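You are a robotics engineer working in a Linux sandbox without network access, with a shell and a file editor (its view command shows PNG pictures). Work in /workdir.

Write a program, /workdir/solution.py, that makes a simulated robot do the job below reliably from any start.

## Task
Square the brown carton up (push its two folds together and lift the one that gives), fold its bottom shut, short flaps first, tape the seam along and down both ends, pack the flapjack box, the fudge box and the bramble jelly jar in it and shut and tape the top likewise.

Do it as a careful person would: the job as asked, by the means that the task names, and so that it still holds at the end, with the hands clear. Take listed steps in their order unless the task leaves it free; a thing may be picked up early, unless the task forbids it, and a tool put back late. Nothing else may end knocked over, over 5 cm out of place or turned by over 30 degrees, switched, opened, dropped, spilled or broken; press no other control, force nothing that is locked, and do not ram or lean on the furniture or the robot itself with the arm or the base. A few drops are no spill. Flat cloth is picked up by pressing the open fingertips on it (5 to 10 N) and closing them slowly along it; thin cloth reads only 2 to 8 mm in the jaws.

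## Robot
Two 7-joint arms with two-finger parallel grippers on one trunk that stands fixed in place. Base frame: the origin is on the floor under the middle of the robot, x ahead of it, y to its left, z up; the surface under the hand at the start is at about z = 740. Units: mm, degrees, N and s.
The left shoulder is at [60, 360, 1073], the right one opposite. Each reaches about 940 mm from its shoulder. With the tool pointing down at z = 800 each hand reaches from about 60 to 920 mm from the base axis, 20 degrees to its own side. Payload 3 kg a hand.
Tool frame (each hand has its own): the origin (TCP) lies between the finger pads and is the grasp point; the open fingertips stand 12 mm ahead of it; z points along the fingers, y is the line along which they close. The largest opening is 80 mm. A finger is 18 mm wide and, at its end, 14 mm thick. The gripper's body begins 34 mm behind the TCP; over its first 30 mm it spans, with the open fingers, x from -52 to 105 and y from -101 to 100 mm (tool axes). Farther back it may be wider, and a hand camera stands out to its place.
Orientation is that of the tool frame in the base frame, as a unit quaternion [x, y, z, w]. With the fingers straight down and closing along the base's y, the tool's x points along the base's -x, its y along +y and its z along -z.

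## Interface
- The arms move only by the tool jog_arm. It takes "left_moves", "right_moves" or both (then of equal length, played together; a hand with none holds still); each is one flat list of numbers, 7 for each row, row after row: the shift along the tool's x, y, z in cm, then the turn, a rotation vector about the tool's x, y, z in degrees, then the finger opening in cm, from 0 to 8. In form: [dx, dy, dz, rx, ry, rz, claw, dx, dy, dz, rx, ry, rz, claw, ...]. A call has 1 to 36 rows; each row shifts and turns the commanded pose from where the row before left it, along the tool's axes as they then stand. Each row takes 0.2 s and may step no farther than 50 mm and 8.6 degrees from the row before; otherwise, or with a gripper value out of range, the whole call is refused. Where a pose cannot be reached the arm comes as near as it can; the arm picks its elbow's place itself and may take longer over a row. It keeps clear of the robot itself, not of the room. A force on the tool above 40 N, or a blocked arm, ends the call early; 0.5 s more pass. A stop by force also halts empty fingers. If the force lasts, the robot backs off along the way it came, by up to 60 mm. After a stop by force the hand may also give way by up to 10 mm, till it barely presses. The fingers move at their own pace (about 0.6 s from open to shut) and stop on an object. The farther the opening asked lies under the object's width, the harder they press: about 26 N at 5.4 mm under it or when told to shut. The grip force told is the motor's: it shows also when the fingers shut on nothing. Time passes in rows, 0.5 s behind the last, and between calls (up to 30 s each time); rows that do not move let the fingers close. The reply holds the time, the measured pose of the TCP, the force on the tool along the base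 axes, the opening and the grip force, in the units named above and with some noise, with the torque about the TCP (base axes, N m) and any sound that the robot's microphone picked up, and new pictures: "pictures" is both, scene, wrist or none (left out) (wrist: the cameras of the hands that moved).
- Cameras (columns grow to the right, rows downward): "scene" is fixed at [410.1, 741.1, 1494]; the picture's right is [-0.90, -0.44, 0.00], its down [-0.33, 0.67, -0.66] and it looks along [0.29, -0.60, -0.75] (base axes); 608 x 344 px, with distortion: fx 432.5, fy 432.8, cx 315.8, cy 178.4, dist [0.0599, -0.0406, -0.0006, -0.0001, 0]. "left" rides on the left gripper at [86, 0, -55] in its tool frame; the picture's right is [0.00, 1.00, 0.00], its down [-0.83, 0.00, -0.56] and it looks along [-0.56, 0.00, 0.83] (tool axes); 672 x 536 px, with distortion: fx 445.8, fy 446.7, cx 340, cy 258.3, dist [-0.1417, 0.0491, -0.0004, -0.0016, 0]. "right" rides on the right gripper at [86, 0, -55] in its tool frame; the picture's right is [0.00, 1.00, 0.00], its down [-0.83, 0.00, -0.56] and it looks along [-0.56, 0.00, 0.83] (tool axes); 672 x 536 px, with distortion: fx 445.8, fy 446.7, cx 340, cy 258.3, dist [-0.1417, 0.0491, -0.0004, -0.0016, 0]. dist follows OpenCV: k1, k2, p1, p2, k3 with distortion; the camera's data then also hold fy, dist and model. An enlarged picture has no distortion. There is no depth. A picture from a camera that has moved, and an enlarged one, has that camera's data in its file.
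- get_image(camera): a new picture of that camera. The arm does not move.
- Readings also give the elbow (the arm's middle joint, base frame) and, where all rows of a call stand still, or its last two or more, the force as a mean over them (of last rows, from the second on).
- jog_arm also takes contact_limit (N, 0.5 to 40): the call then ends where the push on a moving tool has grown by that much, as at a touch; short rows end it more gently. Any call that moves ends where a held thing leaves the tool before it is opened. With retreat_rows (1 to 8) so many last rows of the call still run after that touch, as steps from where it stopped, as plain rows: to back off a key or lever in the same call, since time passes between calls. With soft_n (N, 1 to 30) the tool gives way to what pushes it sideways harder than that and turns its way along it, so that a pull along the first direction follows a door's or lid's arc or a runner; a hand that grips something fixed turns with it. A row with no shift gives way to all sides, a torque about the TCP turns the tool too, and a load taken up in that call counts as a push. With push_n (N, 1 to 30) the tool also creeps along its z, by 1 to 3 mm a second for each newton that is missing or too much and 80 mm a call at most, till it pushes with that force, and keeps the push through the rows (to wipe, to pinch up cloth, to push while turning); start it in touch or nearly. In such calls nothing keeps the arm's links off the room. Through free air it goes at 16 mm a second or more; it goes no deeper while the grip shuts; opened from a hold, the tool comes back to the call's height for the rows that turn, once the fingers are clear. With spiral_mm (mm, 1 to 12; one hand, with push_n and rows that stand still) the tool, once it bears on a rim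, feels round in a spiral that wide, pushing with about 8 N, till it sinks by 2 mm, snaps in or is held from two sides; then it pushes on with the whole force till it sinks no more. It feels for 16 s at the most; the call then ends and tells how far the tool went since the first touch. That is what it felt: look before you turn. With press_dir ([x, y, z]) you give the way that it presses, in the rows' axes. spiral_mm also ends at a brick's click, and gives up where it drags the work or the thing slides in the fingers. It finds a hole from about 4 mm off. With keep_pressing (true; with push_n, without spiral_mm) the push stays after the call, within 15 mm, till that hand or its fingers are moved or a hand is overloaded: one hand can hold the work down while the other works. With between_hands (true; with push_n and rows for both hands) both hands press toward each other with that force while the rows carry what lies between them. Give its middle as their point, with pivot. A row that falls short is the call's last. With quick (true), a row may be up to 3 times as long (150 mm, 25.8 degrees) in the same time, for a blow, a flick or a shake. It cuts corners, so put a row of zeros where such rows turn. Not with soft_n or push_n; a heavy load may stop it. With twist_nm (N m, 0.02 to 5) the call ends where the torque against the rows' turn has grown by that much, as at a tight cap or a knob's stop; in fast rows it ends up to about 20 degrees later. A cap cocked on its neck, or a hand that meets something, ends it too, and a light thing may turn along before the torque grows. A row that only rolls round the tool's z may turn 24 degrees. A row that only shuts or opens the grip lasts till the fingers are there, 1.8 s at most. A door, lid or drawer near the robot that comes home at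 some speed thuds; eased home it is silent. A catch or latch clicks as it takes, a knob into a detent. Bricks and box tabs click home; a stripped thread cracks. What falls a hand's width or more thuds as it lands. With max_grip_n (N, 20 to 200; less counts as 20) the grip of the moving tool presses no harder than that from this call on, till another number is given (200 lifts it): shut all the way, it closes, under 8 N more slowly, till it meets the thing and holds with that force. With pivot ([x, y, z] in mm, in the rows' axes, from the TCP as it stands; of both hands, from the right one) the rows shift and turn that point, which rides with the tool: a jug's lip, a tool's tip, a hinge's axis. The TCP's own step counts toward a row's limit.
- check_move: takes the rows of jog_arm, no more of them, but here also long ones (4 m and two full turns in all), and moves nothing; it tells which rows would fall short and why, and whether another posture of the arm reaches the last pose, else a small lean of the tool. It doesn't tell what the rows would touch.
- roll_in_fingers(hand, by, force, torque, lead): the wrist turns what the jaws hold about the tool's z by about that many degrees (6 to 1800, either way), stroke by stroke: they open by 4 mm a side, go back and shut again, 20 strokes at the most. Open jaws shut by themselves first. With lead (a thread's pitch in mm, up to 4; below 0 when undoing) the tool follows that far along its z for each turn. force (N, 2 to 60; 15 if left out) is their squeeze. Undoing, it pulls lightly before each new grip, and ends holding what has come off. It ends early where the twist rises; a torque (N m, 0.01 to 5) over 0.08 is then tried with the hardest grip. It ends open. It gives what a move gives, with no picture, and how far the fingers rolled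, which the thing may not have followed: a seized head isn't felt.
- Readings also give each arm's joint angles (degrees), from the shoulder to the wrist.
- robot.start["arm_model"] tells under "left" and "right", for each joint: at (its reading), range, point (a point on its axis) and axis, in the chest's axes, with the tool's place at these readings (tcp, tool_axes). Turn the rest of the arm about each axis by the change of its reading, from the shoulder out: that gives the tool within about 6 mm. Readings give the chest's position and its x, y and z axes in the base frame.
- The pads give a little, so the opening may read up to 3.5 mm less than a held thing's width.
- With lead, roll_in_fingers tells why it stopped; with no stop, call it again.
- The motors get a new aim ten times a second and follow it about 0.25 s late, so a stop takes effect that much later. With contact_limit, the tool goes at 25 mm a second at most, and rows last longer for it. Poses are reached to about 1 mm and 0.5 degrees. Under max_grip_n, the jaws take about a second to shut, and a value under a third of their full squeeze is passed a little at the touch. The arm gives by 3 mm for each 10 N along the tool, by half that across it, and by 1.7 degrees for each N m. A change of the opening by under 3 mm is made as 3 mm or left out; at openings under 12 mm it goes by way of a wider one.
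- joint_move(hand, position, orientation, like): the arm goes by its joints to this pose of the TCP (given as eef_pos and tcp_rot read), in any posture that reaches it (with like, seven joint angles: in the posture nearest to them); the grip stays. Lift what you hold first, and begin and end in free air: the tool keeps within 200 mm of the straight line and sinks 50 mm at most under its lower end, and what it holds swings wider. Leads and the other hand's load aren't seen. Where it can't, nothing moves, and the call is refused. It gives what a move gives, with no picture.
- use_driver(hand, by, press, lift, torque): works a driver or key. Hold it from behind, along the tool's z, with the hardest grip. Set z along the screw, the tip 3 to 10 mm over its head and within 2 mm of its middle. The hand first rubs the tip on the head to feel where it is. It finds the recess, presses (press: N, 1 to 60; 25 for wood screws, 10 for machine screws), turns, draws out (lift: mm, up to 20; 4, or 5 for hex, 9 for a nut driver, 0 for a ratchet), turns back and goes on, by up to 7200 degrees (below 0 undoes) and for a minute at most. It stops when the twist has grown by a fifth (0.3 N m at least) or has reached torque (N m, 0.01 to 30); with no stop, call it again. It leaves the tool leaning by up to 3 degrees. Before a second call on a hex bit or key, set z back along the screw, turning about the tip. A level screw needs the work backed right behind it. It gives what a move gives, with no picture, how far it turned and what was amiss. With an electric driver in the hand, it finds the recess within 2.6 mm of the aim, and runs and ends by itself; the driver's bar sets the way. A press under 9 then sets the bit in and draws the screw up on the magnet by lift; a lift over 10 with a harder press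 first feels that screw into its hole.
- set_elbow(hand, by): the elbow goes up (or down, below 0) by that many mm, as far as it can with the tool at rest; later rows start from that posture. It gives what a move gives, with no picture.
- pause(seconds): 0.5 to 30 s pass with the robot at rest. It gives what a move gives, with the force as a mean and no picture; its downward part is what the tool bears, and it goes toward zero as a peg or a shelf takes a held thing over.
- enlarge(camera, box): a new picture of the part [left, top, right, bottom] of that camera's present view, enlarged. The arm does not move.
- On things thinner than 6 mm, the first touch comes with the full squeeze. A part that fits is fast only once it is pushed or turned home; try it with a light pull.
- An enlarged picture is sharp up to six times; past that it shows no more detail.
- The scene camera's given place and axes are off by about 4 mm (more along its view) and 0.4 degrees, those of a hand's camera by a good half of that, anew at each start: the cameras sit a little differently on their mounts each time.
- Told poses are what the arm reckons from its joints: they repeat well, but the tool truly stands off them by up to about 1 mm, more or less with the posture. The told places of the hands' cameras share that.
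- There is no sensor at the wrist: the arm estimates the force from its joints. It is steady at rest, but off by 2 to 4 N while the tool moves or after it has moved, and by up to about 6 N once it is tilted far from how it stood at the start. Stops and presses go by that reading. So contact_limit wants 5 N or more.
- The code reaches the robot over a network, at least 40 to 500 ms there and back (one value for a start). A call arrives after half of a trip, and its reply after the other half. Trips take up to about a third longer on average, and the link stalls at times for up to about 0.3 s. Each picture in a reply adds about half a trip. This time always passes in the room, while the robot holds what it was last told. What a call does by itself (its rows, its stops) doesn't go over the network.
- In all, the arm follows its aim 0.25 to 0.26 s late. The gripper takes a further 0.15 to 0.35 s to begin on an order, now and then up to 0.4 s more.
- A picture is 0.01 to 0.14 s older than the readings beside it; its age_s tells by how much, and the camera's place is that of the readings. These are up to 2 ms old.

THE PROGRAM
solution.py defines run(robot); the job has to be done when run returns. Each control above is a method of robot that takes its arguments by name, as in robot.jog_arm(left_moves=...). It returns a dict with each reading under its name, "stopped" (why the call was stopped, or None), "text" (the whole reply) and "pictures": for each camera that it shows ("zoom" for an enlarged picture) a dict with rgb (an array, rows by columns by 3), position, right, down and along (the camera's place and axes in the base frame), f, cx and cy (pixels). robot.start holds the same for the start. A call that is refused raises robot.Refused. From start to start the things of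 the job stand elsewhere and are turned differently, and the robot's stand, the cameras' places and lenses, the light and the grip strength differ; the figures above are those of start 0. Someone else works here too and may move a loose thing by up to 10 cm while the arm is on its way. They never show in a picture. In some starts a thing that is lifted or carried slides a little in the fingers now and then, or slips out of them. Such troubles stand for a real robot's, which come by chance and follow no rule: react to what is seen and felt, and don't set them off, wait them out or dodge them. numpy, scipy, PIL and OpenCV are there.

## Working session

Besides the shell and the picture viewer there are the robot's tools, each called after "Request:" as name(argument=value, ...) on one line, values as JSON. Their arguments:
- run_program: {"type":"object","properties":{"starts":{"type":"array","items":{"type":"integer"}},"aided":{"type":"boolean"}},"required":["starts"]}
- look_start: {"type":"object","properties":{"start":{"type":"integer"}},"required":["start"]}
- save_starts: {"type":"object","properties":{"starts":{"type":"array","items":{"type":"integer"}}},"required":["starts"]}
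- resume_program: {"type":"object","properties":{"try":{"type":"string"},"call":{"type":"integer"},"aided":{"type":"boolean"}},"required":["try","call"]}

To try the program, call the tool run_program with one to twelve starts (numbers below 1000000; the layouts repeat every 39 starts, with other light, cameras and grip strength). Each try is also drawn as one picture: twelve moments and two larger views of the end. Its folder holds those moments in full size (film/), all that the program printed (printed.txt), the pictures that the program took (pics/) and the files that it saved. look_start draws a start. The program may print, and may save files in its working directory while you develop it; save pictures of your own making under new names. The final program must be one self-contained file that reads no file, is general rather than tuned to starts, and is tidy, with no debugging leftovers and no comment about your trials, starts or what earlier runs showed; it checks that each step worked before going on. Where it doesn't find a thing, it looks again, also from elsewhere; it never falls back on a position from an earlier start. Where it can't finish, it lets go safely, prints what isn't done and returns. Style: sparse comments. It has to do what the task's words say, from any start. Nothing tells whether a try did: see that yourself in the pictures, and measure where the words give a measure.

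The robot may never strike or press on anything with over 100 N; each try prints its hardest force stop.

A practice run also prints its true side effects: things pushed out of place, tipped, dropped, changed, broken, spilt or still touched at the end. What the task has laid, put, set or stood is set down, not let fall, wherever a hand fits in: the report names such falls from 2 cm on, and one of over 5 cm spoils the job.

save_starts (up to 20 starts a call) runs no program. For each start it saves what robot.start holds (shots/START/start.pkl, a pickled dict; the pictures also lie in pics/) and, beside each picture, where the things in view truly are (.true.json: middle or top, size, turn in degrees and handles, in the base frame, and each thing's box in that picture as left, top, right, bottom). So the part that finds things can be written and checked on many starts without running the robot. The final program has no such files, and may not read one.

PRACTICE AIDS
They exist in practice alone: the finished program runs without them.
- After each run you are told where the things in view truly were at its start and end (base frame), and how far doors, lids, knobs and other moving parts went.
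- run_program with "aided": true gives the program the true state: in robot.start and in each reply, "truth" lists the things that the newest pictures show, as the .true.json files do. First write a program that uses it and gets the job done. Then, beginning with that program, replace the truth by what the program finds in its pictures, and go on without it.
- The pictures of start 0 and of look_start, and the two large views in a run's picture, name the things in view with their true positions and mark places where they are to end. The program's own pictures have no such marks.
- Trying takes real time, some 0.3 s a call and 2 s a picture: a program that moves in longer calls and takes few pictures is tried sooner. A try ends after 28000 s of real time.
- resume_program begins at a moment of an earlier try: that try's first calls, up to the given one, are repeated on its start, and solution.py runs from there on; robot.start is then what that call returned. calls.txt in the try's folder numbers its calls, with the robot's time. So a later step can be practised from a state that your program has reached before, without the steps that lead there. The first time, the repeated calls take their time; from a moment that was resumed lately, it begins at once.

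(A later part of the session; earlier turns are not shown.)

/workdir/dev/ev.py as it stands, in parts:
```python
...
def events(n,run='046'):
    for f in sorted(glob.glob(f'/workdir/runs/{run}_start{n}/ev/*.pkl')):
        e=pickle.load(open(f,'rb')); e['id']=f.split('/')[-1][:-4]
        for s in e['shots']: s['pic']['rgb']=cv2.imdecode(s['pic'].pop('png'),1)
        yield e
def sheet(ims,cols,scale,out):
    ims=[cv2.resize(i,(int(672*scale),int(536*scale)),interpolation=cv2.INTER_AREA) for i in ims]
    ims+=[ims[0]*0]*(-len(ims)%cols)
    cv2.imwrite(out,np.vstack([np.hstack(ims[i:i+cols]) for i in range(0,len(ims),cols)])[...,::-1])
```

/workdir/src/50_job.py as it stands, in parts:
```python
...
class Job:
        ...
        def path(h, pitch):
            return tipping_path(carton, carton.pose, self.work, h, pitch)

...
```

```bash
cd /workdir; sed -n 361,710p src/50_job.py
```

```text
        if not best:
            raise Trouble('there is no place on the board where both arms can work')

    def choose_squaring(self):
        """Where the flat carton must lie to be squared up, where it then ends, and which hands lean inward."""
        board, flat, near, best = self.board.pose, self.flat.pose, self.solids(self.flat), (0,)
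        outline, tube = self.flat.parts(ORIGIN, ())[0].points(20), corners((-130, -84, 10), (130, 84, 40))
        v0, u0 = apply(inv(board), flat[:3, 3])[:2]
        v1, u1 = apply(inv(board), self.work[:3, 3])[:2]
        for stretch, v, u in itertools.product((0, 15), (v0, -20, -75), (u0, -18, -33, 0, -48)):
            start = board @ planar(v, u, yaw_of(inv(board) @ flat))
            way = margin(outline, [blend(flat, start, .3), start], near) / 5 if apart(flat, start) > 1 else 1
            for goal in (board @ planar(v1, u1, 0), board @ planar(-120, 115, 0)):
                for inward in ((), ('left',), ('right',), HANDS):
                    plan = squaring_plan(start, goal, inward, stretch)
                    score = min(way, margin(tube, [goal, goal], near) / 10, self.bot.freedom(plan, dict.fromkeys(HANDS, 60), near))
                    if score > .55:
                        break
                if score > best[0]:
                    best = max(best, (min(score, self.ease(plan, 60, self.flat)), start, goal, inward, stretch), key=lambda b: b[0])
                    self.bot.note('squaring', round(v), round(u), ii(apply(inv(board), goal[:3, 3])), inward, stretch, '%.2f %.2f' % (score, best[0]))
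                if best[0] > .55:
                    return best[1:]
        if not best[0]:
            raise Trouble('there is no room to square the carton up')
        return best[1:]

    def drag_flat(self, there):
        def make(yaw, h):
            here, press = self.flat.pose, planar(0, LENGTH - WIDTH, yaw, 12) @ facing(-Z, -X)
            return {h: [shift(0, 0, z) @ T @ press for T, z in ((here, 150), (here, 25), (here, 4), (there, 4), (there, 150))]}

        (h, path), = self.approach(self.flat, make, 80, list(itertools.product((0, 60, -60), HANDS))).items()
        self.bot.go(h, path[1], grip=80)
        self.bot.go(h, path[2], step=7)
        self.note('pressed')
        self.bot.go(h, path[3], step=10)
        self.bot.go(h, path[4])
        self.flat.pose = there
        self.locate(self.flat)

    def square_up(self):
        bot = self.bot
        for attempt in range(3):
            start, *style = self.choose_squaring()
            if apart(start, self.flat.pose) > 4:
                self.drag_flat(start)
            else:
                break
        plan = self.approach(self.flat, lambda: squaring_plan(self.flat.pose, *style), 60)
        bot.move(part(plan, 1, 3), dict.fromkeys(HANDS, 60), step=25)
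        bot.tare()
        bot.move(part(plan, 3, 5), step=5)
        self.note('lift')
        bot.move(part(plan, 5, 14), step=12, swing=4)
        self.note('open')
        bot.go('right', *plan['right'][14:], step=30)
        bot.go('left', *plan['left'][14:20], step=12)
        self.note('over')
        bot.wait(14)
        bot.go('left', *plan['left'][18:13:-1], *plan['left'][20:], step=20)
        self.about[0], self.carton.pose = self.carton, style[0]
        self.carton.becomes(OPEN, OPEN, lying=True)
        if not self.sees(self.carton) or abs(self.carton.form[0]) > 15:
            self.about[0] = self.flat
            self.locate(self.flat)
            raise Trouble('the carton did not square up')
        self.note('squared')

    def slide(self, there):
        bot = self.bot
        styles = [(pitch, camera_up) for pitch in (0, -35, 35) for camera_up in (False, True)]
        plan = self.approach_both(partial(sliding_path, self.carton, there), styles, 80)
        bot.move(part(plan, 1, 2), dict.fromkeys(HANDS, 80), step=30)
        bot.move(part(plan, 2, 6), step=8, swing=4)
        bot.move(part(plan, 6), step=35)
        self.carton.pose = there
        self.locate(self.carton)
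        self.note('slid')

    def tip_over(self):
        bot, carton = self.bot, self.carton

        def path(h, pitch):
            return tipping_path(carton, carton.pose, self.work, h, pitch)

        if apart(carton.pose, self.work) > 20 and self.pairings(path, PITCHES, 40, carton)[0] < .3:
            self.slide(self.work)
        plan = self.approach_both(path, PITCHES, 40)
        bot.move(part(plan, 1, 2), dict.fromkeys(HANDS, 40), step=30)
        bot.tare()
        bot.move(part(plan, 2, 3), step=8)
        self.note('squeezed')
        bot.move(part(plan, 3, -4), step=20, swing=5)
        self.note('turned')
        bot.move(part(plan, -4, -2), step=5)
        bot.move(part(plan, -2), step=35)
        carton.pose = self.work
        self.expect('the carton did not tip over', *((carton.down, carton.up) if carton.lying else (carton.up, carton.down, True)))
        self.note('tipped')

    def spread_long_flaps(self):
        bot, carton = self.bot, self.carton
        if apart(carton.pose, self.work) > 20:
            self.slide(self.work)
        plan = self.approach(carton, lambda: spreading_plan(carton.frame), 60)
        bot.move(part(plan, 1, 2), dict.fromkeys(HANDS, 60), step=25)
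        bot.move(part(plan, 2, -4), step=12)
        bot.wait(3)
        bot.move(part(plan, -4), step=25)
        self.expect('the long flaps did not stay spread', SPREAD)
        self.note('spread')

    def fold_short_flaps(self):
        """Each flap is bent past shut and held, so that it stays low."""
        bot, carton = self.bot, self.carton
        plan = self.approach(carton, lambda: short_flaps_plan(carton.frame), 0)
        bot.move(part(plan, 1, 2), dict.fromkeys(HANDS, 0), step=20)
        bot.move(part(plan, 2, -5), step=12)
        self.note('short')
        bot.wait(4)
        bot.move(part(plan, -5), step=25)
        self.expect('the short flaps did not stay folded', TUCKED)
        self.note('rest')

    def fold_long_flaps(self):
        bot, carton = self.bot, self.carton
        self.approach(carton, lambda: in_turns(pinning_legs(carton.frame)), {'left': 80, 'right': 60})
        pins, plan = pinning_legs(carton.frame)[0][1], long_flaps_plan(carton.frame)
        bot.go('left', *pins[1:], grip=80, step=15)
        self.note('pinned')
        for h in HANDS[::-1]:
            if h == 'left':
                bot.go(h, pins[1], pins[0])
                self.ready([{h: plan[h]}], 60, carton, again=False)
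            bot.go(h, *plan[h][1:3], grip=60, step=30)
            bot.go(h, *plan[h][3:-5], step=12)
            self.note('long')
        bot.wait(3)
        bot.move(part(plan, -5), step=25)
        self.expect('the long flaps did not stay folded', AJAR)
        self.note('rest')

    def grasp(self, thing, h, lift, width, balls=()):
        """Shuts the fingers on the thing and lifts it."""
        bot = self.bot
        bot.go(h, bot.aim[h], grip=0)
        bot.wait(1)
        if abs(bot.width(h) - width) > 7:
            bot.go(h, bot.aim[h], lift[0], grip=width + 24, step=10)
            raise Trouble('the fingers did not get the %s' % thing.name)
        self.about.remove(thing)
        bot.holds(h, thing.solids(), balls)
        self.held = h, thing, [*lift[::-1], bot.aim[h]]
        bot.go(h, *lift, step=25)
        self.note('%s %.1f %.1f' % (thing.name, bot.width(h), bot.now[h + '_grasp_force']))
        self.feel_load(width)

    def feel_load(self, width):
        if self.bot.width(self.held[0]) < width - 10:
            raise Dropped('the %s slipped out of the fingers' % self.held[1].name)

    def set_down(self, path):
        """Lowers what is held along the path, lets go and draws the hand back."""
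        bot, h = self.bot, self.held[0]
        bot.go(h, *path[1:-1], step=30)
        bot.go(h, path[-1], step=8)
        self.note('down')
        bot.go(h, path[-1], grip=bot.width(h) + (23 if self.held[1] is self.gun else 14))
        bot.wait(.5)
        bot.holds(h)
        self.held = None
        bot.go(h, *path[-2::-1], step=30)

    def put_back(self):
        h, thing, path = self.held
        self.ready([{h: path}])
        self.set_down(path)
        self.about.append(thing)
        self.note('put back')

    def take_gun(self):
        bot, gun = self.bot, self.gun
        self.locate(gun)
        path = self.approach(gun, lambda: {'right': [shift(0, 0, z) @ gun.pose @ ROLLER @ GRIP for z in (200, 55, 0, 25, 260)]}, 45, lead=1)['right']
        bot.go('right', *path[1:3], grip=45, step=20)
        self.grasp(gun, 'right', path[3:], 22, GUN_BALLS)

    def lay_tape(self):
        bot, carton = self.bot, self.carton
        self.approach(carton, lambda: in_turns(taping_legs(carton.frame).values()), {'left': 80})
        paces = {'above': 45, 'come': 30, 'far': 5, 'aside': 30, 'along': 10, 'near': 4, 'off': 20, 'let go': 40, 'leave': 30}
        for name, (h, path) in taping_legs(carton.frame).items():
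            bot.go(h, *path, grip={'above': 80, 'aside': 70}.get(name), step=paces.get(name, 8), swing=5 if h == 'right' else 8)
            if name == 'come':
                bot.tare()
            if name in ('come', 'hold', 'far', 'up', 'over', 'begin', 'along', 'near', 'down', 'cut'): self.note(name)

    def tape(self):
        carton = self.carton
        self.take_gun()
        self.lay_tape()
        self.put_back()
        self.expect('the tape does not hold the flaps', SHUT)
        end = apply(carton.frame, (LENGTH, 0, 30))
        for h in HANDS:
            if self.eyes.taped(carton)[2] is None:
                carton.views += self.view_of(h, end, vec(50, 65, 35) * SIDE[h] + yaw_of(carton.pose), (45, 30), 280)
        self.note('taped')
        if False in self.eyes.taped(carton):
            raise Trouble('the tape does not lie along the seam and down both ends')

    def picks(self, good, holds, hands):
        """The holds and hands with which the good is easy to take, the best first."""
        found = []
        for hold, h in itertools.product(holds, hands):
            found.append((self.ease({h: picking_path(good, hold)}, 72, good), hold, h))
            if sum(score > .6 for score, *_ in found) == 3:
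                break
        return [pick for score, *pick in sorted(found, key=lambda f: -min(f[0], .6)) if score > .15]

    def carry(self, good, picks, places):
        """Takes the good by one of the picks and lets it go at the end of one of the paths that `places` gives for that hold."""
        (h, path), = self.approach(good, lambda hold, h: {h: picking_path(good, hold)}, 72, picks, lead=1).items()
        hold = inv(good.middle(good.pose, good.form)) @ path[2]
        self.bot.go(h, *path[1:3], grip=72, step=15)
        self.grasp(good, h, path[3:], good.size[1])
        path = self.approach(self.carton, lambda k: {h: places(hold)[k]}, None, [(k,) for k in range(len(places(hold)))])[h]
        self.feel_load(good.size[1])
        self.set_down(path)
        T = path[-1] @ inv(hold)
        good.pose, good.form = planar(*T[:2, 3], yaw_of(T), BOARD_LEVEL), (0, 0, T[2, 3] - good.height - BOARD_LEVEL)
        self.note('placed')
        return h

    def packing_holds(self, good):
        if isinstance(good, Jar):
            return [] if good.lying else [planar(0, 0, a, good.height - 5) @ facing(-Z, -X) for a in (0, -45, 45, -90, 90, 180)]
        return [planar(x, 0, a, good.height - 6) @ turn(Y, -20) @ facing(-Z, X) for x in (0, -12, 12) for a in (180, 0)]

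    def packing_paths(self, good, hold=None):
        """The boxes go one on the other in the middle, the only place where the hand fits in; the jar stands beside them."""
        flapjack, fudge, jar = self.goods
        floor = self.carton.frame @ shift(0, 0, -LONG_WALL)
        if good is jar:
            ends = [[floor @ shift(x, 0, z) @ facing(-Z, -X) for x, z in ((53, 100), (57, 72.5))]]
        else:
            level, hold = good.height + (flapjack.size[2] if good is fudge else 0), self.packing_holds(good)[1]
            ends = [[floor @ planar(x, 5 * side, 90 * side, level + z) @ hold for x, z in ((0, 25), (-6, 2))] for side in (1, -1)]
        return [[raised(end[0], CARRY_LEVEL)] + end for end in ends]

    def set_aside(self, good, hands):
        """Stands the good upright on a free spot where one of the hands can take it for packing."""
        board, sample = self.board.pose, type(good)(good.name, good.colours[0], *good.size)
        if good.lying:
            holds = [turn(Y, -62) @ shift(0, 0, 8) @ facing(-Z, X)]
        else:
            yaws = range(0, 360, 45) if isinstance(good, Jar) else (0, 180)
            holds = [planar(0, 0, a, good.height - 12) @ turn(Y, tilt) @ facing(-Z, X) for tilt in (0, -25, 20, -45) for a in yaws]
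        picks = self.picks(good, holds, HANDS)
        spots = [board @ planar(v, u, yaw) for v in range(-110, 111, 55) for u in range(-160, 321, 60) for yaw in (0, 90)]
        spots.sort(key=lambda T: -margin([(0, 0, 20), (0, 0, 150)], [T, T], self.solids(good)))
        usable = []
        for sample.pose in spots[:16]:
            if len(usable) < 3 and self.picks(sample, self.packing_holds(sample)[:2], hands):
                usable.append(sample.pose)
        if not picks or not usable:
            raise Trouble('the %s is out of reach' % good.name)

        def places(hold):
            ends = [T @ planar(0, 0, a, good.height) @ hold for T in usable for a in range(0, 360, 60 if isinstance(good, Jar) else 180)]
            return [[raised(T, CARRY_LEVEL), shift(0, 0, 30) @ T, shift(0, 0, 1) @ T] for T in ends]

        self.carry(good, picks, places)
        self.about.append(good)
        self.locate(good)

    def pack(self, good):
        if good not in self.about:
            return
        hands = [h for h in HANDS if any(self.ease({h: path}, 50, self.carton, good) > .15 for path in self.packing_paths(good))]
        self.locate(good)
        picks = self.picks(good, self.packing_holds(good), hands)
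        if not picks:
            self.set_aside(good, hands)
            picks = self.picks(good, self.packing_holds(good), hands)
        if not picks:
            raise Trouble('the %s is out of reach' % good.name)
        h = self.carry(good, picks, partial(self.packing_paths, good))
        if not self.eyes.shows(good, self.eyes.view(h)):
            raise Trouble('the %s does not show in the carton' % good.name)

    def recover(self, trouble):
        """Takes the hands off the work; what one of them still holds is put back."""
        bot = self.bot
        if self.held and (isinstance(trouble, Dropped) or bot.width(self.held[0]) < 10):
            h, thing, path = self.held
            thing.pose = shift(*(bot.aim[h] - path[-1])[:2, 3], 0) @ thing.pose
            if thing is self.gun or min(solid.distance(thing.pose[:3, 3] + 20 * Z) for solid in self.carton.solids()) > 0:
                self.about.append(thing)
            bot.holds(h)
            bot.opening[h], self.held = 80, None
        for h in HANDS:
            with contextlib.suppress(Trouble):
                back = bot.aim[h] @ shift(0, 0, -20)
                bot.go(h, back, raised(back, max(back[2, 3], min(back[2, 3] + 120, CARRY_LEVEL + 40))), step=20)
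        if self.held:
            self.put_back()

    def persist(self, step):
        for tries_left in (2, 1, 0):
            try:
                return step()
            except Trouble as trouble:
                self.note('TROUBLE %s' % trouble)
                self.recover(trouble)
                if not tries_left:
                    raise

    def do(self):
        closing = [self.fold_short_flaps, self.fold_long_flaps]
        stages = [('square the carton up', [self.survey, self.choose_station, self.square_up]),
                  ('fold the bottom shut', [self.tip_over, self.spread_long_flaps, *closing]), ('tape the bottom', [self.tape]),
                  ('turn the carton over', [self.tip_over, self.tip_over, self.spread_long_flaps]),
                  *[('pack the ' + good.name, [partial(self.pack, good)]) for good in self.goods],
                  ('fold the top shut', closing), ('tape the top', [self.tape])]
        try:
            while stages:
                for step in stages[0][1]:
                    self.persist(step)
                del stages[0]
        except (Trouble, self.bot.robot.Refused) as trouble:
            print('Stopped: %s. Not done: %s.' % (trouble, ', '.join(name for name, _ in stages)))
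        if self.board.pose is not None:
            with contextlib.suppress(Trouble):
                self.rest(*HANDS)

    def note(self, tag):
        pass


def run(robot):
    Job(robot).do()
```

```bash
cd /workdir; cat dev/hook.py dev/dry.py dev/e.py dev/build.sh dev/drys.sh dev/lg.sh dev/ev.py dev/vt.py
```

```text
# ---------------------------------------------------------------- dev hooks
import os, pickle, time, re
np.set_printoptions(precision=1, suppress=True, linewidth=200)
LOG=open('log.txt','w'); os.makedirs('st',exist_ok=True)
def log(*a): print(*a,file=LOG,flush=True)
def ii(v): return '('+','.join('%d'%round(float(a)) for a in v)+')'
DRY='tmp/dry' in os.getcwd()
TR={}; DEV={'n':0,'job':None,'t0':time.time(),'last':time.time(),'limit':4200}
def take(r):
    t=r.get('truth')
    if t:
        for a in (t['things'] if isinstance(t,dict) else t): TR[a['name'].replace('brown carton ','')]=a
_call=Bot.call
def call(self,name,**kw):
    save(); DEV['n']+=1; DEV['last']=None
    q0={h:self.joints(h) for h in HANDS}; T0=dict(self.aim)
    try: r=_call(self,name,**kw)
    finally: DEV['last']=time.time()
    take(r)
    if DEV['n']>900 or time.time()-DEV['t0']>DEV['limit']: log('WATCHDOG calls/time'); os._exit(1)
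    if name=='jog_arm' and not DRY:
        for h in HANDS:
            if h+'_moves' in kw:
                q,T=q0[h],T0[h]
                for m in np.reshape(kw[h+'_moves'],(-1,7)): T=T@pose(m[:3]*10,cv2.Rodrigues(np.radians(m[3:6]))[0]); q=self.arm[h].solve(q,T,2)[0][0]
                DEV['dev']=self.joints(h)-q
                if np.abs(self.joints(h)-q).max()>8: log('  ! %d swerve'%DEV['n'],h,ii(q0[h]),ii(q),ii(self.joints(h)),'other',ii(self.joints(OTHER[h])),'gap %d %d'%(gap_between(self.arm[h].balls(q0[h]),self.arm[OTHER[h]].balls(q0[OTHER[h]]))[0],gap_between(self.arm[h].balls(q),self.arm[OTHER[h]].balls(self.joints(OTHER[h])))[0]))
    std=('time','eef_pos','tcp_rot','contact_force','wrist_torque','gripper_width','grasp_force','joint angles','elbow','chest','text','pictures','truth','stopped','arm_model','joints allow','so far','mean force','taken')
    extra={k:v for k,v in r.items() if not any(t in k for t in std)}
    if r.get('stopped') or extra: log('  !',DEV['n'],name,(r.get('stopped') or '')[:110],str(extra)[:300])
    return r
Bot.call=call
class Loader(pickle.Unpickler):
    def persistent_load(self,name): return globals()[name]
class Dumper(pickle.Pickler):
    def persistent_id(self,o): return o.__name__ if isinstance(o,type) and globals().get(o.__name__) is o and o.__module__==Job.__module__ else None
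def dump(o,f): Dumper(f).dump(o); f.close()
def save():
    j=DEV['job']
    if j and not DRY: dump((DEV['n'],j.bot.aim,j.bot.opening,j.bot.bias,TR,{k:v for k,v in j.__dict__.items() if k not in('bot','eyes')},j.bot.arm['right'].loaded),open('st/%d.pkl'%DEV['n'],'wb'))
def start(robot,res=None):
    j=Job(robot)
    if res:
        DEV['n'],j.bot.aim,j.bot.opening,j.bot.bias,T,d,ld=Loader(open('/workdir/runs/%s/st/%d.pkl'%res,'rb')).load(); TR.update(T); j.__dict__.update(d); j.bot.arm['right'].carry(GUN_BALLS if ld else [])
    else:
        import glob,json
        m=re.search(r'start(\d+)',os.getcwd())
        if m:
            DEV['start']=int(m.group(1))
            for f in glob.glob('/workdir/shots/%d/pics/*.true.json'%(DEV['start']%39)): take({'truth':json.load(open(f))})
    take(robot.start); DEV['job']=j
    return j
def tplanar(name,z=752,dyaw=0):
    t=[v for k,v in TR.items() if k.endswith(name)][0]; return planar(*t['centre'][:2],t['yaw']+dyaw,z)
def tcarton():
    f=vec(*TR['brown carton']['centre'])
    for a,b in (('front top flap','front bottom flap'),('back top flap','back bottom flap')):
        if a in TR and b in TR: pass
    return f
def note(self,tag):
    b=self.bot; c=TR.get('brown carton',{}); Bi=inv(self.board.pose)
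    s=' '.join('%s e%s F%s'%(h[0],ii(b.measured(h)[:3,3]-b.aim[h][:3,3]),ii(b.force(h))) for h in HANDS)
    w=' '.join('%s%s'%(n[:2],ii(apply(Bi,TR[n]['centre']))) for n in ('brown carton','back wall') if n in TR)
    log(DEV['n'],'%.0fs'%b.now['time'],tag,s,'|',w,c.get('yaw'),c.get('tilt'),' '.join(''.join(w[0] for w in n.split())+'=%.0f'%t['now'] for n,t in sorted(TR.items()) if 'now' in t and abs(t['now'])>1 and n!='back wall'))
Job.note=note
Bot.note=lambda self,*a: log('   ',*a)
def watchdog():
    while True:
        time.sleep(5); last=DEV['last']
        if last and time.time()-last>400: log('WATCHDOG compute'); os._exit(1)
def run(robot):
    import threading; threading.Thread(target=watchdog,daemon=True).start()
    try: experiment(robot)
    except Exception:
        import traceback; log(*[l for l in traceback.format_exc().splitlines() if 'File' in l or l[:1] not in ' '][-6:])
    save(); log('end call',DEV['n'],'real %.0f s'%(time.time()-DEV['t0']))
# truth in place of vision
def t_pose(j,th):
    if th is j.board:
        try: return tplanar('packing board',dyaw=90),()
        except IndexError: return planar(*{2:(682,49),3:(725,36)}[DEV['start']%39],0,752),()
    if DRY and th.pose is not None: return th.pose,th.form
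    if th is j.flat: return tplanar('brown carton',dyaw=90)@shift(0,-115,0),()
    if th is j.gun:
        try: return tplanar('tape gun'),()
        except (IndexError,KeyError): return j.board.pose@planar(4,-303,5),()
    if th is j.carton:
        if DRY: return th.pose,th.form
        f,bk=vec(*TR['brown carton']['centre']),vec(*TR['back wall']['centre']); exp=th.pose
        if th.lying: d=vec(*TR['front top flap']['centre'])-TR['front bottom flap']['centre'] if abs(TR.get('front bottom flap',{}).get('now',0))<20 else (f-bk)@turn(Z,90)[:3,:3]; a=np.degrees(np.arctan2(d[1],d[0]))
        else: a=TR['brown carton']['yaw']
        return planar(*(f+bk)[:2]/2,yaw_of(exp)+wrap(a-yaw_of(exp),180),752),th.form
    t=TR[th.name]; B=j.board.pose; T=planar(*t['centre'][:2],t['yaw'],752); dz=t['centre'][2]-752-th.height; tilt=t.get('tilt',0)
    if tilt>45: return planar(*t['centre'][:2],yaw_of(B)+92,752),(0,90,dz)
    if isinstance(th,Jar): return shift(T[:3,3]),(0,0,0)
    a=Rotation.from_matrix((inv(T)@turn(B[:3,0],-tilt)@T)[:3,:3]).as_euler('XYZ',degrees=True)
    return T,(a[0],a[1],dz)
def shoot(j,h):
    r=j.bot.call('get_image',camera=h)
    if DRY: return None
    p=dict(r['pictures'][h]); p['png']=cv2.imencode('.png',p.pop('rgb'))[1]
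    return dict(cam=h,pic=p,q={g:j.bot.joints(g) for g in HANDS},w={g:j.bot.width(g) for g in HANDS},T={g:j.bot.measured(g) for g in HANDS},loaded=j.bot.arm['right'].loaded)
def record(j,kind,th,shots):
    T,form=t_pose(j,th); exp=th.pose
    if not DRY and shots:
        os.makedirs('ev',exist_ok=True)
        pickle.dump(dict(kind=kind,name=th.name,state=dict(th.__dict__),truth=(T,form),TR=TR,shots=shots,board=j.board.pose,others={o.name:dict(o.__dict__) for o in j.about if o is not th}),open('ev/%03d.pkl'%DEV['n'],'wb'))
    th.pose,th.form=T,form
    if exp is not None and apart(exp,T)>4: log('    %s %s off'%(kind,th.name),ii(apply(inv(exp),T[:3,3])),'%.1f'%yaw_of(inv(exp)@T))
    return exp is None or apart(exp,T)<20
def t_locate(j,th,n=0):
    shots=[]
    for h in HANDS:
        if DEV['shoot'] and not j.bot.arm[h].loaded and not (shots and isinstance(th,Good)) and not (th is j.gun and h=='left'):
            try: j.go_and_see(th,h,n); shots.append(shoot(j,h))
            except NoWay: log('    no view',h,th.name)
    record(j,'locate',th,shots)
def t_confirm(j,th):
    return record(j,'confirm',th,[shoot(j,h) for h in HANDS if np.linalg.norm(j.bot.aim[h][:2,3]-th.pose[:2,3])<300] if DEV['shoot'] else [])
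def t_survey(j):
    for th in [j.board]+j.about: th.pose,th.form=t_pose(j,th)
    if DEV['shoot']:
        for n in (0,2): t_locate(j,j.flat,n)
def use_truth(j,shoot=False):
    DEV['shoot']=shoot
    Job.survey,Job.locate,Job.confirm=t_survey,t_locate,t_confirm
"""dry run: a fake robot that only follows kinematically"""
import sys,pickle,json,glob,os,numpy as np
_d='/workdir/tmp/dry_start%s'%(sys.argv[1] if len(sys.argv)>1 else ''); os.makedirs(_d,exist_ok=True); os.chdir(_d)
exec(open('/workdir/solution.py').read())
class Fake:
    class Refused(Exception): pass
    def __init__(s,n):
        s.start=pickle.load(open(f'/workdir/shots/{n}/start.pkl','rb'))
        s.start['truth']=[t for f in glob.glob(f'/workdir/shots/{n}/pics/*.true.json') for t in json.load(open(f))['things']]
        s.q={h:vec(*s.start[h+'_joint angles']) for h in HANDS}; s.arm={h:Arm(h,vec(60,360*SIDE[h],1073)) for h in HANDS}
        s.T={h:pose(s.start[h+'_eef_pos'],Rotation.from_quat(s.start[h+'_tcp_rot']).as_matrix()) for h in HANDS}; s.t=0; s.w={h:80 for h in HANDS}; s.gap=1e3
    def reply(s):
        r={'stopped':None,'time':s.t,'pictures':{}}
        for h in HANDS:
            r[h+'_eef_pos']=s.T[h][:3,3]; r[h+'_tcp_rot']=Rotation.from_matrix(s.T[h][:3,:3]).as_quat(); r[h+'_joint angles']=s.q[h]
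            r[h+'_contact_force']=[0,0,0]; r[h+'_gripper_width']=s.w[h]; r[h+'_grasp_force']=0
        return r
    def jog_arm(s,left_moves=None,right_moves=None,**kw):
        M={h:np.reshape(m,(-1,7)) for h,m in zip(HANDS,(left_moves,right_moves)) if m}; gap=1e3; bad=0
        for i in range(len(next(iter(M.values())))):
            for h,m in M.items():
                assert np.linalg.norm(m[i,:3])<=5 and np.linalg.norm(m[i,3:6])<=8.6
                s.T[h]=s.T[h]@pose(m[i,:3]*10,Rotation.from_rotvec(np.radians(m[i,3:6])).as_matrix()); s.w[h]=m[i,6]*10
                q,e=s.arm[h].solve(s.q[h],s.T[h]); s.q[h]=q[0]; bad=max(bad,e[0],-20*slack(q)[0])
            s.t+=.2
            P=[s.arm[h].balls(s.q[h])[0][:-3] for h in HANDS]
            G=np.linalg.norm(P[0][:,None,:3]-P[1][None,:,:3],axis=-1)-P[0][:,None,3]-P[1][None,:,3]
            if G.min()<gap: gap=G.min(); who=np.unravel_index(G.argmin(),G.shape)
        if gap<10 or bad>1: log('  ?? call',DEV['n'],'arm gap %.0f bad %.0f'%(gap,bad),ii(who))
        s.t+=.7; return s.reply()
    def joint_move(s,hand,position,orientation,like):
        s.T[hand]=pose(position,Rotation.from_quat(orientation).as_matrix()); s.q[hand]=vec(*like); s.t+=2.5; return s.reply()
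    def pause(s,seconds): s.t+=seconds; return s.reply()
    def get_image(s,camera): return s.reply()
HB=np.array([(0,0,-130,48),(0,0,-165,46),(0,-62,-128,26),(0,90,-115,15),(88,0,-64,20),(50,0,-82,8),(-41,0,-62,18)]+[(0,y,z,21) for y in(-81,-40,0,40,81) for z in(-54,-88)],float)
def why(bot,plan,boxes,grip={},near=()):
    tr={}
    log('  WHY freedom %.2f'%bot.freedom(plan,grip,near))
    for h,path in plan.items():
        arm=bot.arm[h]; Q=arm.postures(path[0])
        if not len(Q): log('  WHY',h,'no posture'); continue
        rows=[]
        for q in Q:
            t=[q]; ms=[0]
            poses,legs=dense({0:path},60,12)
            for T,leg in zip(poses[0],legs):
                q,m=arm.solve(q,T); q=q[0]; t[leg:]=[q]; ms[leg:]=[m[0]]
            t=np.array(t); cl=arm.clearance(t,boxes,len(BALLS)); rows.append((min(cl.min()/30,slack(t).min(),1-max(ms),(t[:,3].min()-22)/15),t,cl,ms))
        sc,t,cl,ms=max(rows,key=lambda r:r[0]); tr[h]=arm.balls(t)
        log('  WHY',h,'%.2f'%sc,ii(t[0]),'clear',ii(cl),'slack',ii(20*slack(t)),'q4',ii(t[:,3]),'miss',ii(ms))
        log('  WHY ways',[('%.2f'%w.score,len(w.swings)) for w in bot.ways(h,path,boxes,boxes)])
        log('  WHY    now',ii(bot.joints(h)),'clear now %d'%arm.clearance(bot.joints(h),boxes)[0],'at start %d'%arm.clearance(t[0],boxes)[0])
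    if len(tr)==2:
        n=min(len(t) for t in tr.values()); log('  WHY gap',ii(gap_between(tr['left'][:n],tr['right'][:n])))
_ready=Bot.ready
def ready(self,plans,grip,fu,near,touched=(),moved=()):
    boxes=[*fu,*near,*touched]
    try: return _ready(self,plans,grip,fu,near,touched,moved)
    except NoWay:
        if len(plans)<5 or os.environ.get('WHY'): why(self,plans[0],boxes,grip,near)
        raise
Bot.ready=ready
if __name__=='__main__':
    run(Fake(int(sys.argv[1]))); print(open('log.txt').read())
def experiment(robot):
    j=start(robot); use_truth(j,True); j.do()
cd /workdir; cat src/*.py dev/hook.py dev/e.py > solution.py; python3 -m py_compile solution.py
# drys.sh N...: dry runs, two at a time; prints only the weak spots
export OMP_NUM_THREADS=1
one() { python3 dev/dry.py $1 | sed 's/ l e(.*//; s/ \[(.[lr].*//' | awk -v n=$1 'BEGIN{printf "%s:",n} /station|squaring/{k=$1; last[k]=$0; next} /ready/{k=$2+1; gsub(/.*\[|\].*/,""); split($0,a,", "); if(a[k]<0.32) w=w" "a[k]; next} /\?\?/{w=w" gap"$6"/"$8; next} /^[0-9]+ [0-9]+s /{if(w!="") printf " %s[%s ]",$3,w; if($3=="pressed"||$3=="slid") printf " %s",$3; w=""; next} /off|WHY/{next} {printf " %s",$0} END{print " |" last["station"] last["squaring"] w}' | sed 's/  */ /g'; }
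for n in "$@"; do one $n & if [ $(jobs -r | wc -l) -ge 2 ]; then wait -n; fi; done; wait
# lg.sh RUN_DIR FROM_CALL TO_CALL: the log without the planner's lines
awk -v a=$2 -v b=${3:-9999} '/^[0-9]+ /{n=$1} /^  ! /{n=$2} n>=a&&n<=b' runs/$1/log.txt | grep -v "ready\|station" | sed 's/ ba([^)]*)//; s/ e(/(/g; s/ F(/F(/g' | cut -c1-${4:-170}
import pickle,glob,sys,cv2,numpy as np
def events(n,run='046'):
    for f in sorted(glob.glob(f'/workdir/runs/{run}_start{n}/ev/*.pkl')):
        e=pickle.load(open(f,'rb')); e['id']=f.split('/')[-1][:-4]
        for s in e['shots']: s['pic']['rgb']=cv2.imdecode(s['pic'].pop('png'),1)
        yield e
def sheet(ims,cols,scale,out):
    ims=[cv2.resize(i,(int(672*scale),int(536*scale)),interpolation=cv2.INTER_AREA) for i in ims]
    ims+=[ims[0]*0]*(-len(ims)%cols)
    cv2.imwrite(out,np.vstack([np.hstack(ims[i:i+cols]) for i in range(0,len(ims),cols)])[...,::-1])
import sys,time,os; sys.path.insert(0,'/workdir/dev')
from ev import *
for f in sorted(glob.glob('/workdir/src/*.py')): exec(compile(open(f).read(),f,'exec'))
np.set_printoptions(precision=1, suppress=True, linewidth=200)
def make(name,state):
    th={'flat carton':Flat,'carton':Carton,'tape gun':Gun,'packing board':Board,'flapjack box':lambda:Good('flapjack box','green',115,50,40),'fudge box':lambda:Good('fudge box','pink',85,48,36),'bramble jelly jar':lambda:Jar('bramble jelly jar','red',52,52,63)}[name]()
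    th.__dict__.update(state); return th
def fingers(T,w): return [Box(T@p.pose,p.lo,p.hi) for p in hand_parts(w)[3:]]
def views(e,cams): return [View(s['pic'],cams[s['cam']],fingers(s['T'][s['cam']],s['w'][s['cam']])) for s in e['shots'] if not(s['loaded'] and s['cam']=='right')]
def draw(f,T,form,reach=3,ev=False):
    out=[]; E={e.view:e for e in f.edges(T,form,reach)}
    for v,m in zip(f.views,f.maps):
        g=np.clip(128+300*v.chroma,0,255); im=np.dstack([g[...,0],0*g[...,0]+128,g[...,1]]).astype(np.uint8)
        if ev: im=np.repeat((128+90*m).astype(np.uint8)[...,None],3,2)
        im=np.ascontiguousarray(im*v.clear[...,None])
        for _,_,h in v.hulls(wires(f.thing.marks(T,form))): cv2.polylines(im,[np.int32(16*h)],True,(255,255,0),1,cv2.LINE_AA,4)
        if v in E:
            for p in E[v].pixels: cv2.circle(im,np.int32(16*p),28,(255,0,0),-1,cv2.LINE_AA,4)
        out.append(im)
    return out
def err(T,Tt,period=360): D=inv(Tt)@T; return vec(D[0,3],D[1,3],wrap(yaw_of(D),period))
def calibrated(ev,verbose=True):
    cams={h:Camera() for h in HANDS}; V=views(ev[0],cams)+views(ev[1],cams)
    b=Board(); b.pose=ev[0]['board']; balance(V,b); fl=Flat()
    r=fit([(Finder(b,V),b.pose,(),()),(Finder(fl,V),ev[0]['truth'][0],(),())],cameras=list(cams.values()),reaches=(12,8,5,4,3))
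    if verbose: print('board',err(r[0].pose,b.pose),r[0][2:],'flat',err(r[1].pose,ev[0]['truth'][0]),r[1][2:],[(c.cast*100,c.slip[:3],c.slip[3:]*10) for c in cams.values()])
    return cams,V,r,b,fl
def ii(v): return '('+','.join('%d'%round(float(a)) for a in v)+')'
class FB:
    notes=[]
    def note(s,*a): s.notes.append(' '.join(map(str,a)))
def eyes_for(B):
    b=Board(); b.pose=B; return Eyes(FB(),b)
```

```bash
cd /workdir; ls runs | tail -12; ls runs/046_start0; grep -v "ready\|station" runs/046_start0/log.txt | grep -n -i "snap\|rip\|thud\|come\|far\|near\|down\|cut\|over\|hold\|begin\|along\| up " | sed 's/ ba([^)]*)//; s/ e(/(/g; s/ F(/F(/g' | cut -c1-130
```

```text
046_start16
046_start28
046_start31
046_start7
046_start9
047_start16
047_start17
047_start8
048_start16
048_start28
048_start7
048_start8
calls.txt
ev
film
film.png
log.txt
pics
printed.txt
solution.py
st
4:17 34s over l(0,0,1)F(1,1,5) r(-1,0,0)F(0,-1,-1) | br(-37,17,90) 91.0 132 lw=132 rw=132
18:88 192s hold l(0,1,5)F(-1,2,11) r(-1,0,0)F(-1,-1,-5) | br(-12,88,131) 164.0 90 bbf=90 btf=1 fbf=90 ftf=1 lbf=90 lw=90 rbf=90 rw
19:  ! 90 jog_arm  {'heard': 'rip'}
20:90 196s far l(0,0,5)F(-1,1,0) r(1,-1,0)F(6,-2,2) | br(-13,88,131) 164.0 90 bbf=90 btf=1 fbf=90 lbf=90 lw=90 rbf=90 rw=90
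21:  ! 91 jog_arm  {'heard': 'rip'}
22:91 198s up l(0,0,5)F(-2,1,0) r(0,-2,1)F(6,-2,1) | br(-13,88,131) 164.0 90 bbf=90 btf=1 fbf=90 lbf=90 lw=90 rbf=90 rw=90
23:92 202s over l(0,0,5)F(-1,0,0) r(1,0,1)F(2,0,2) | br(-13,88,131) 164.0 90 bbf=90 btf=1 fbf=90 lbf=90 lw=90 rbf=90 rw=90
24:  ! 93 jog_arm  {'heard': 'rip, rip'}
25:93 205s begin l(0,0,5)F(-1,1,-1) r(0,0,3)F(1,0,8) | br(-13,88,131) 164.0 90 bbf=90 btf=1 fbf=90 lbf=90 lw=90 rbf=90 rw=90
26:  ! 96 jog_arm  {'heard': 'rip, rip, rip, rip'}
27:96 217s along l(-1,0,4)F(-2,1,1) r(0,0,2)F(2,0,9) | br(-13,88,131) 164.0 90 bbf=90 btf=1 fbf=90 lbf=90 lw=90 rbf=90 rw=90
28:  ! 98 jog_arm  {'heard': 'rip'}
29:98 224s near l(1,1,5)F(2,0,-1) r(-3,0,0)F(-6,2,1) | br(-12,88,131) 164.0 90 bbf=90 fbf=90 lbf=90 lw=90 rbf=90 rw=90
30:  ! 99 jog_arm  {'heard': 'rip'}
31:99 225s down l(1,1,5)F(2,-1,-1) r(-3,-1,-1)F(-4,2,1) | br(-11,88,131) 165.0 90 bbf=90 fbf=90 lbf=90 lw=90 rbf=90 rw=90
32:  ! 100 jog_arm  {'heard': 'snap'}
33:100 229s cut l(0,1,5)F(1,0,0) r(0,-1,-1)F(0,1,0) | br(-12,88,131) 165.0 90 bbf=90 fbf=90 lbf=90 lw=90 rbf=90 rw=90
43:163 351s down l(-1,2,2)F(-4,-1,-7) r(0,0,0)F(2,2,0) | br(-11,87,52) -16.0 90 bbf=90 btf=-59 fbf=90 ftf=-57 lbf=90 lw=90 rbf=90 
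46:178 377s down l(0,0,-1)F(-5,-1,-5) r(0,0,0)F(1,1,0) | br(-11,87,52) -16.0 90 bbf=90 btf=-59 fbf=90 ftf=-57 lbf=90 lw=90 rbf=90 
49:193 400s down l(0,0,1)F(-5,0,-3) r(0,0,0)F(2,1,0) | br(-11,87,52) -16.0 90 bbf=90 btf=-59 fbf=90 ftf=-58 lbf=90 lw=90 rbf=90 rw
58:236 489s hold l(1,0,5)F(-3,-2,9) r(-1,0,0)F(1,0,-5) | br(-11,88,52) -16.0 90 bbf=90 btf=88 fbf=90 ftf=88 lbf=90 ltf=90 lw=90 rb
59:  ! 238 jog_arm  {'heard': 'rip'}
60:238 493s far l(1,0,4)F(-1,0,-1) r(1,-1,0)F(7,-2,-1) | br(-12,88,52) -16.0 90 bbf=90 btf=88 fbf=90 ftf=88 lbf=90 ltf=90 lw=90 rb
61:  ! 239 jog_arm  {'heard': 'rip'}
62:239 495s up l(1,0,4)F(-3,0,0) r(0,-2,0)F(5,0,-3) | br(-12,88,52) -16.0 90 bbf=90 btf=89 fbf=90 ftf=89 lbf=90 ltf=90 lw=90 rbf=9
63:240 500s over l(1,0,3)F(-2,0,-2) r(0,0,0)F(2,0,0) | br(-12,88,52) -16.0 90 bbf=90 btf=90 fbf=90 ftf=90 lbf=90 ltf=90 lw=90 rbf=
64:  ! 241 jog_arm  {'heard': 'rip, rip'}
65:241 503s begin l(1,0,3)F(-2,0,-3) r(0,0,1)F(0,0,5) | br(-12,88,52) -16.0 90 bbf=90 btf=90 fbf=90 ftf=90 lbf=90 ltf=90 lw=90 rbf
66:  ! 244 jog_arm  {'heard': 'rip, rip, rip, rip'}
67:244 514s along l(0,-1,3)F(-1,-1,0) r(-1,-1,0)F(0,0,5) | br(-11,88,52) -16.0 90 bbf=90 btf=90 fbf=90 ftf=90 lbf=90 ltf=90 lw=90 
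68:  ! 246 jog_arm  {'heard': 'rip'}
69:246 521s near l(1,-1,3)F(1,-1,-1) r(-4,0,-1)F(-6,1,0) | br(-11,87,52) -16.0 90 bbf=90 btf=90 fbf=90 ftf=90 lbf=90 ltf=90 lw=90 
70:  ! 247 jog_arm  {'heard': 'rip, snap, rip'}
71:247 522s down l(1,-1,3)F(1,-1,-1) r(-3,0,-1)F(-4,1,-2) | br(-10,87,52) -16.0 90 bbf=90 btf=90 fbf=90 ftf=90 lbf=90 ltf=90 lw=90
72:248 526s cut l(1,-1,3)F(1,-1,-1) r(-1,0,-1)F(1,-1,-2) | br(-10,88,52) -16.0 90 bbf=90 btf=90 fbf=90 ftf=90 lbf=90 ltf=90 lw=90 
73:  ! 251 jog_arm  {'heard': 'snap'}
```

```bash
cd /workdir; ls runs/046_start0/film runs/046_start0/ev | tr '\n' ' '; ls runs/046_start0/pics | tail -12 | tr '\n' ' '; cat > tmp/p1.py <<'E'
import sys; sys.path.insert(0,'dev')
from ev import *
ims=[]
for e in events(0):
    if e['name']=='carton' and e['kind']=='locate' and tuple(e['state']['up'])==(90,90) or (e['name']=='carton' and e['kind']=='locate' and tuple(e['state']['down'])==(90,90) and int(e['id'])<150):
        print(e['id'],e['state']['up'],e['state']['down'],e['state']['lying']); ims+=[s['pic']['rgb'] for s in e['shots']]
sheet(ims,4,.7,'tmp/o.png')
E
python3 tmp/p1.py
```

```text
runs/046_start0/ev: 004.pkl 008.pkl 012.pkl 023.pkl 027.pkl 036.pkl 040.pkl 048.pkl 052.pkl 060.pkl 073.pkl 075.pkl 078.pkl 086.pkl 113.pkl 117.pkl 126.pkl 130.pkl 139.pkl 143.pkl 151.pkl 153.pkl 156.pkl 168.pkl 171.pkl 183.pkl 186.pkl 200.pkl 208.pkl 221.pkl 223.pkl 226.pkl 234.pkl 261.pkl  runs/046_start0/film: 00_0s.png 01_27s.png 02_63s.png 03_90s.png 04_121s.png 05_157s.png 06_186s.png 07_238s.png 08_299s.png 09_374s.png 10_469s.png 11_554s.png 261_right.json 261_right.png 265_right.json 265_right.png 272_left.json 272_left.png 273_right.json 273_right.png 300_left.json 300_left.png 302_right.json 302_right.png 113 (90, 90) (0, 0) False
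126 (90, 90) (0, 0) True
139 (0, 0) (90, 90) False
261 (90, 90) (90, 90) False
```

View /workdir/tmp/o.png

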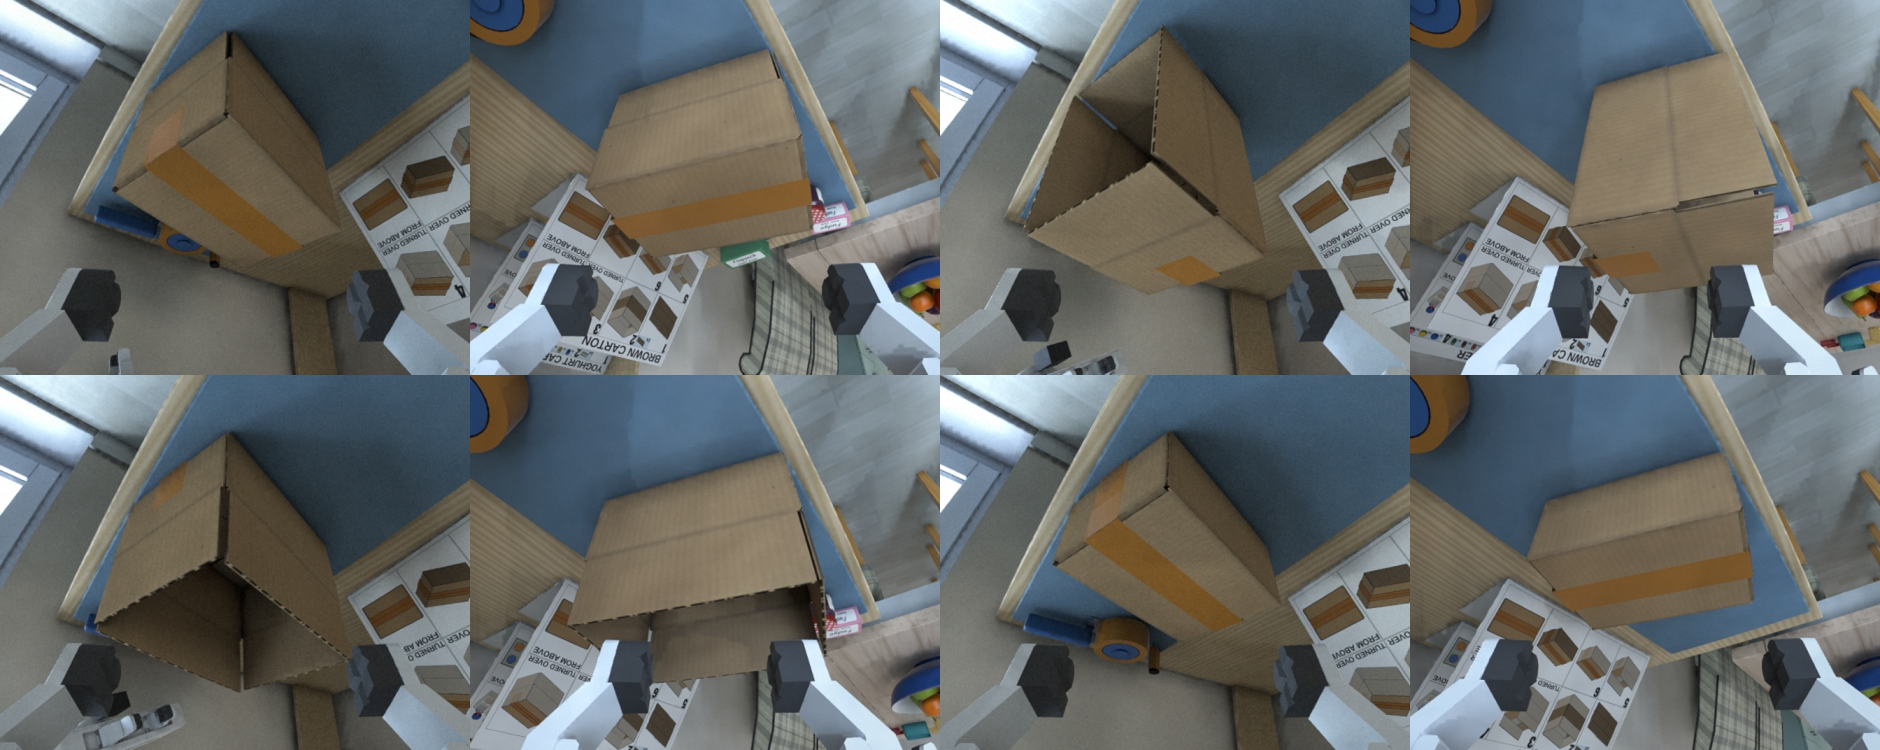

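```bash
cd /workdir; cat > tmp/p1.py <<'E'
import sys; sys.path.insert(0,'dev')
from ev import *
ims=[]
for e in events(0):
    if e['id'] in('004','008','113','261'): ims+=[cv2.rotate(s['pic']['rgb'],cv2.ROTATE_180) for s in e['shots']]
ims=[ims[i] for i in (0,1,5,6)]
sheet(ims,2,1.35,'tmp/o.png')
E
python3 tmp/p1.py
```

```text
(no output)
```

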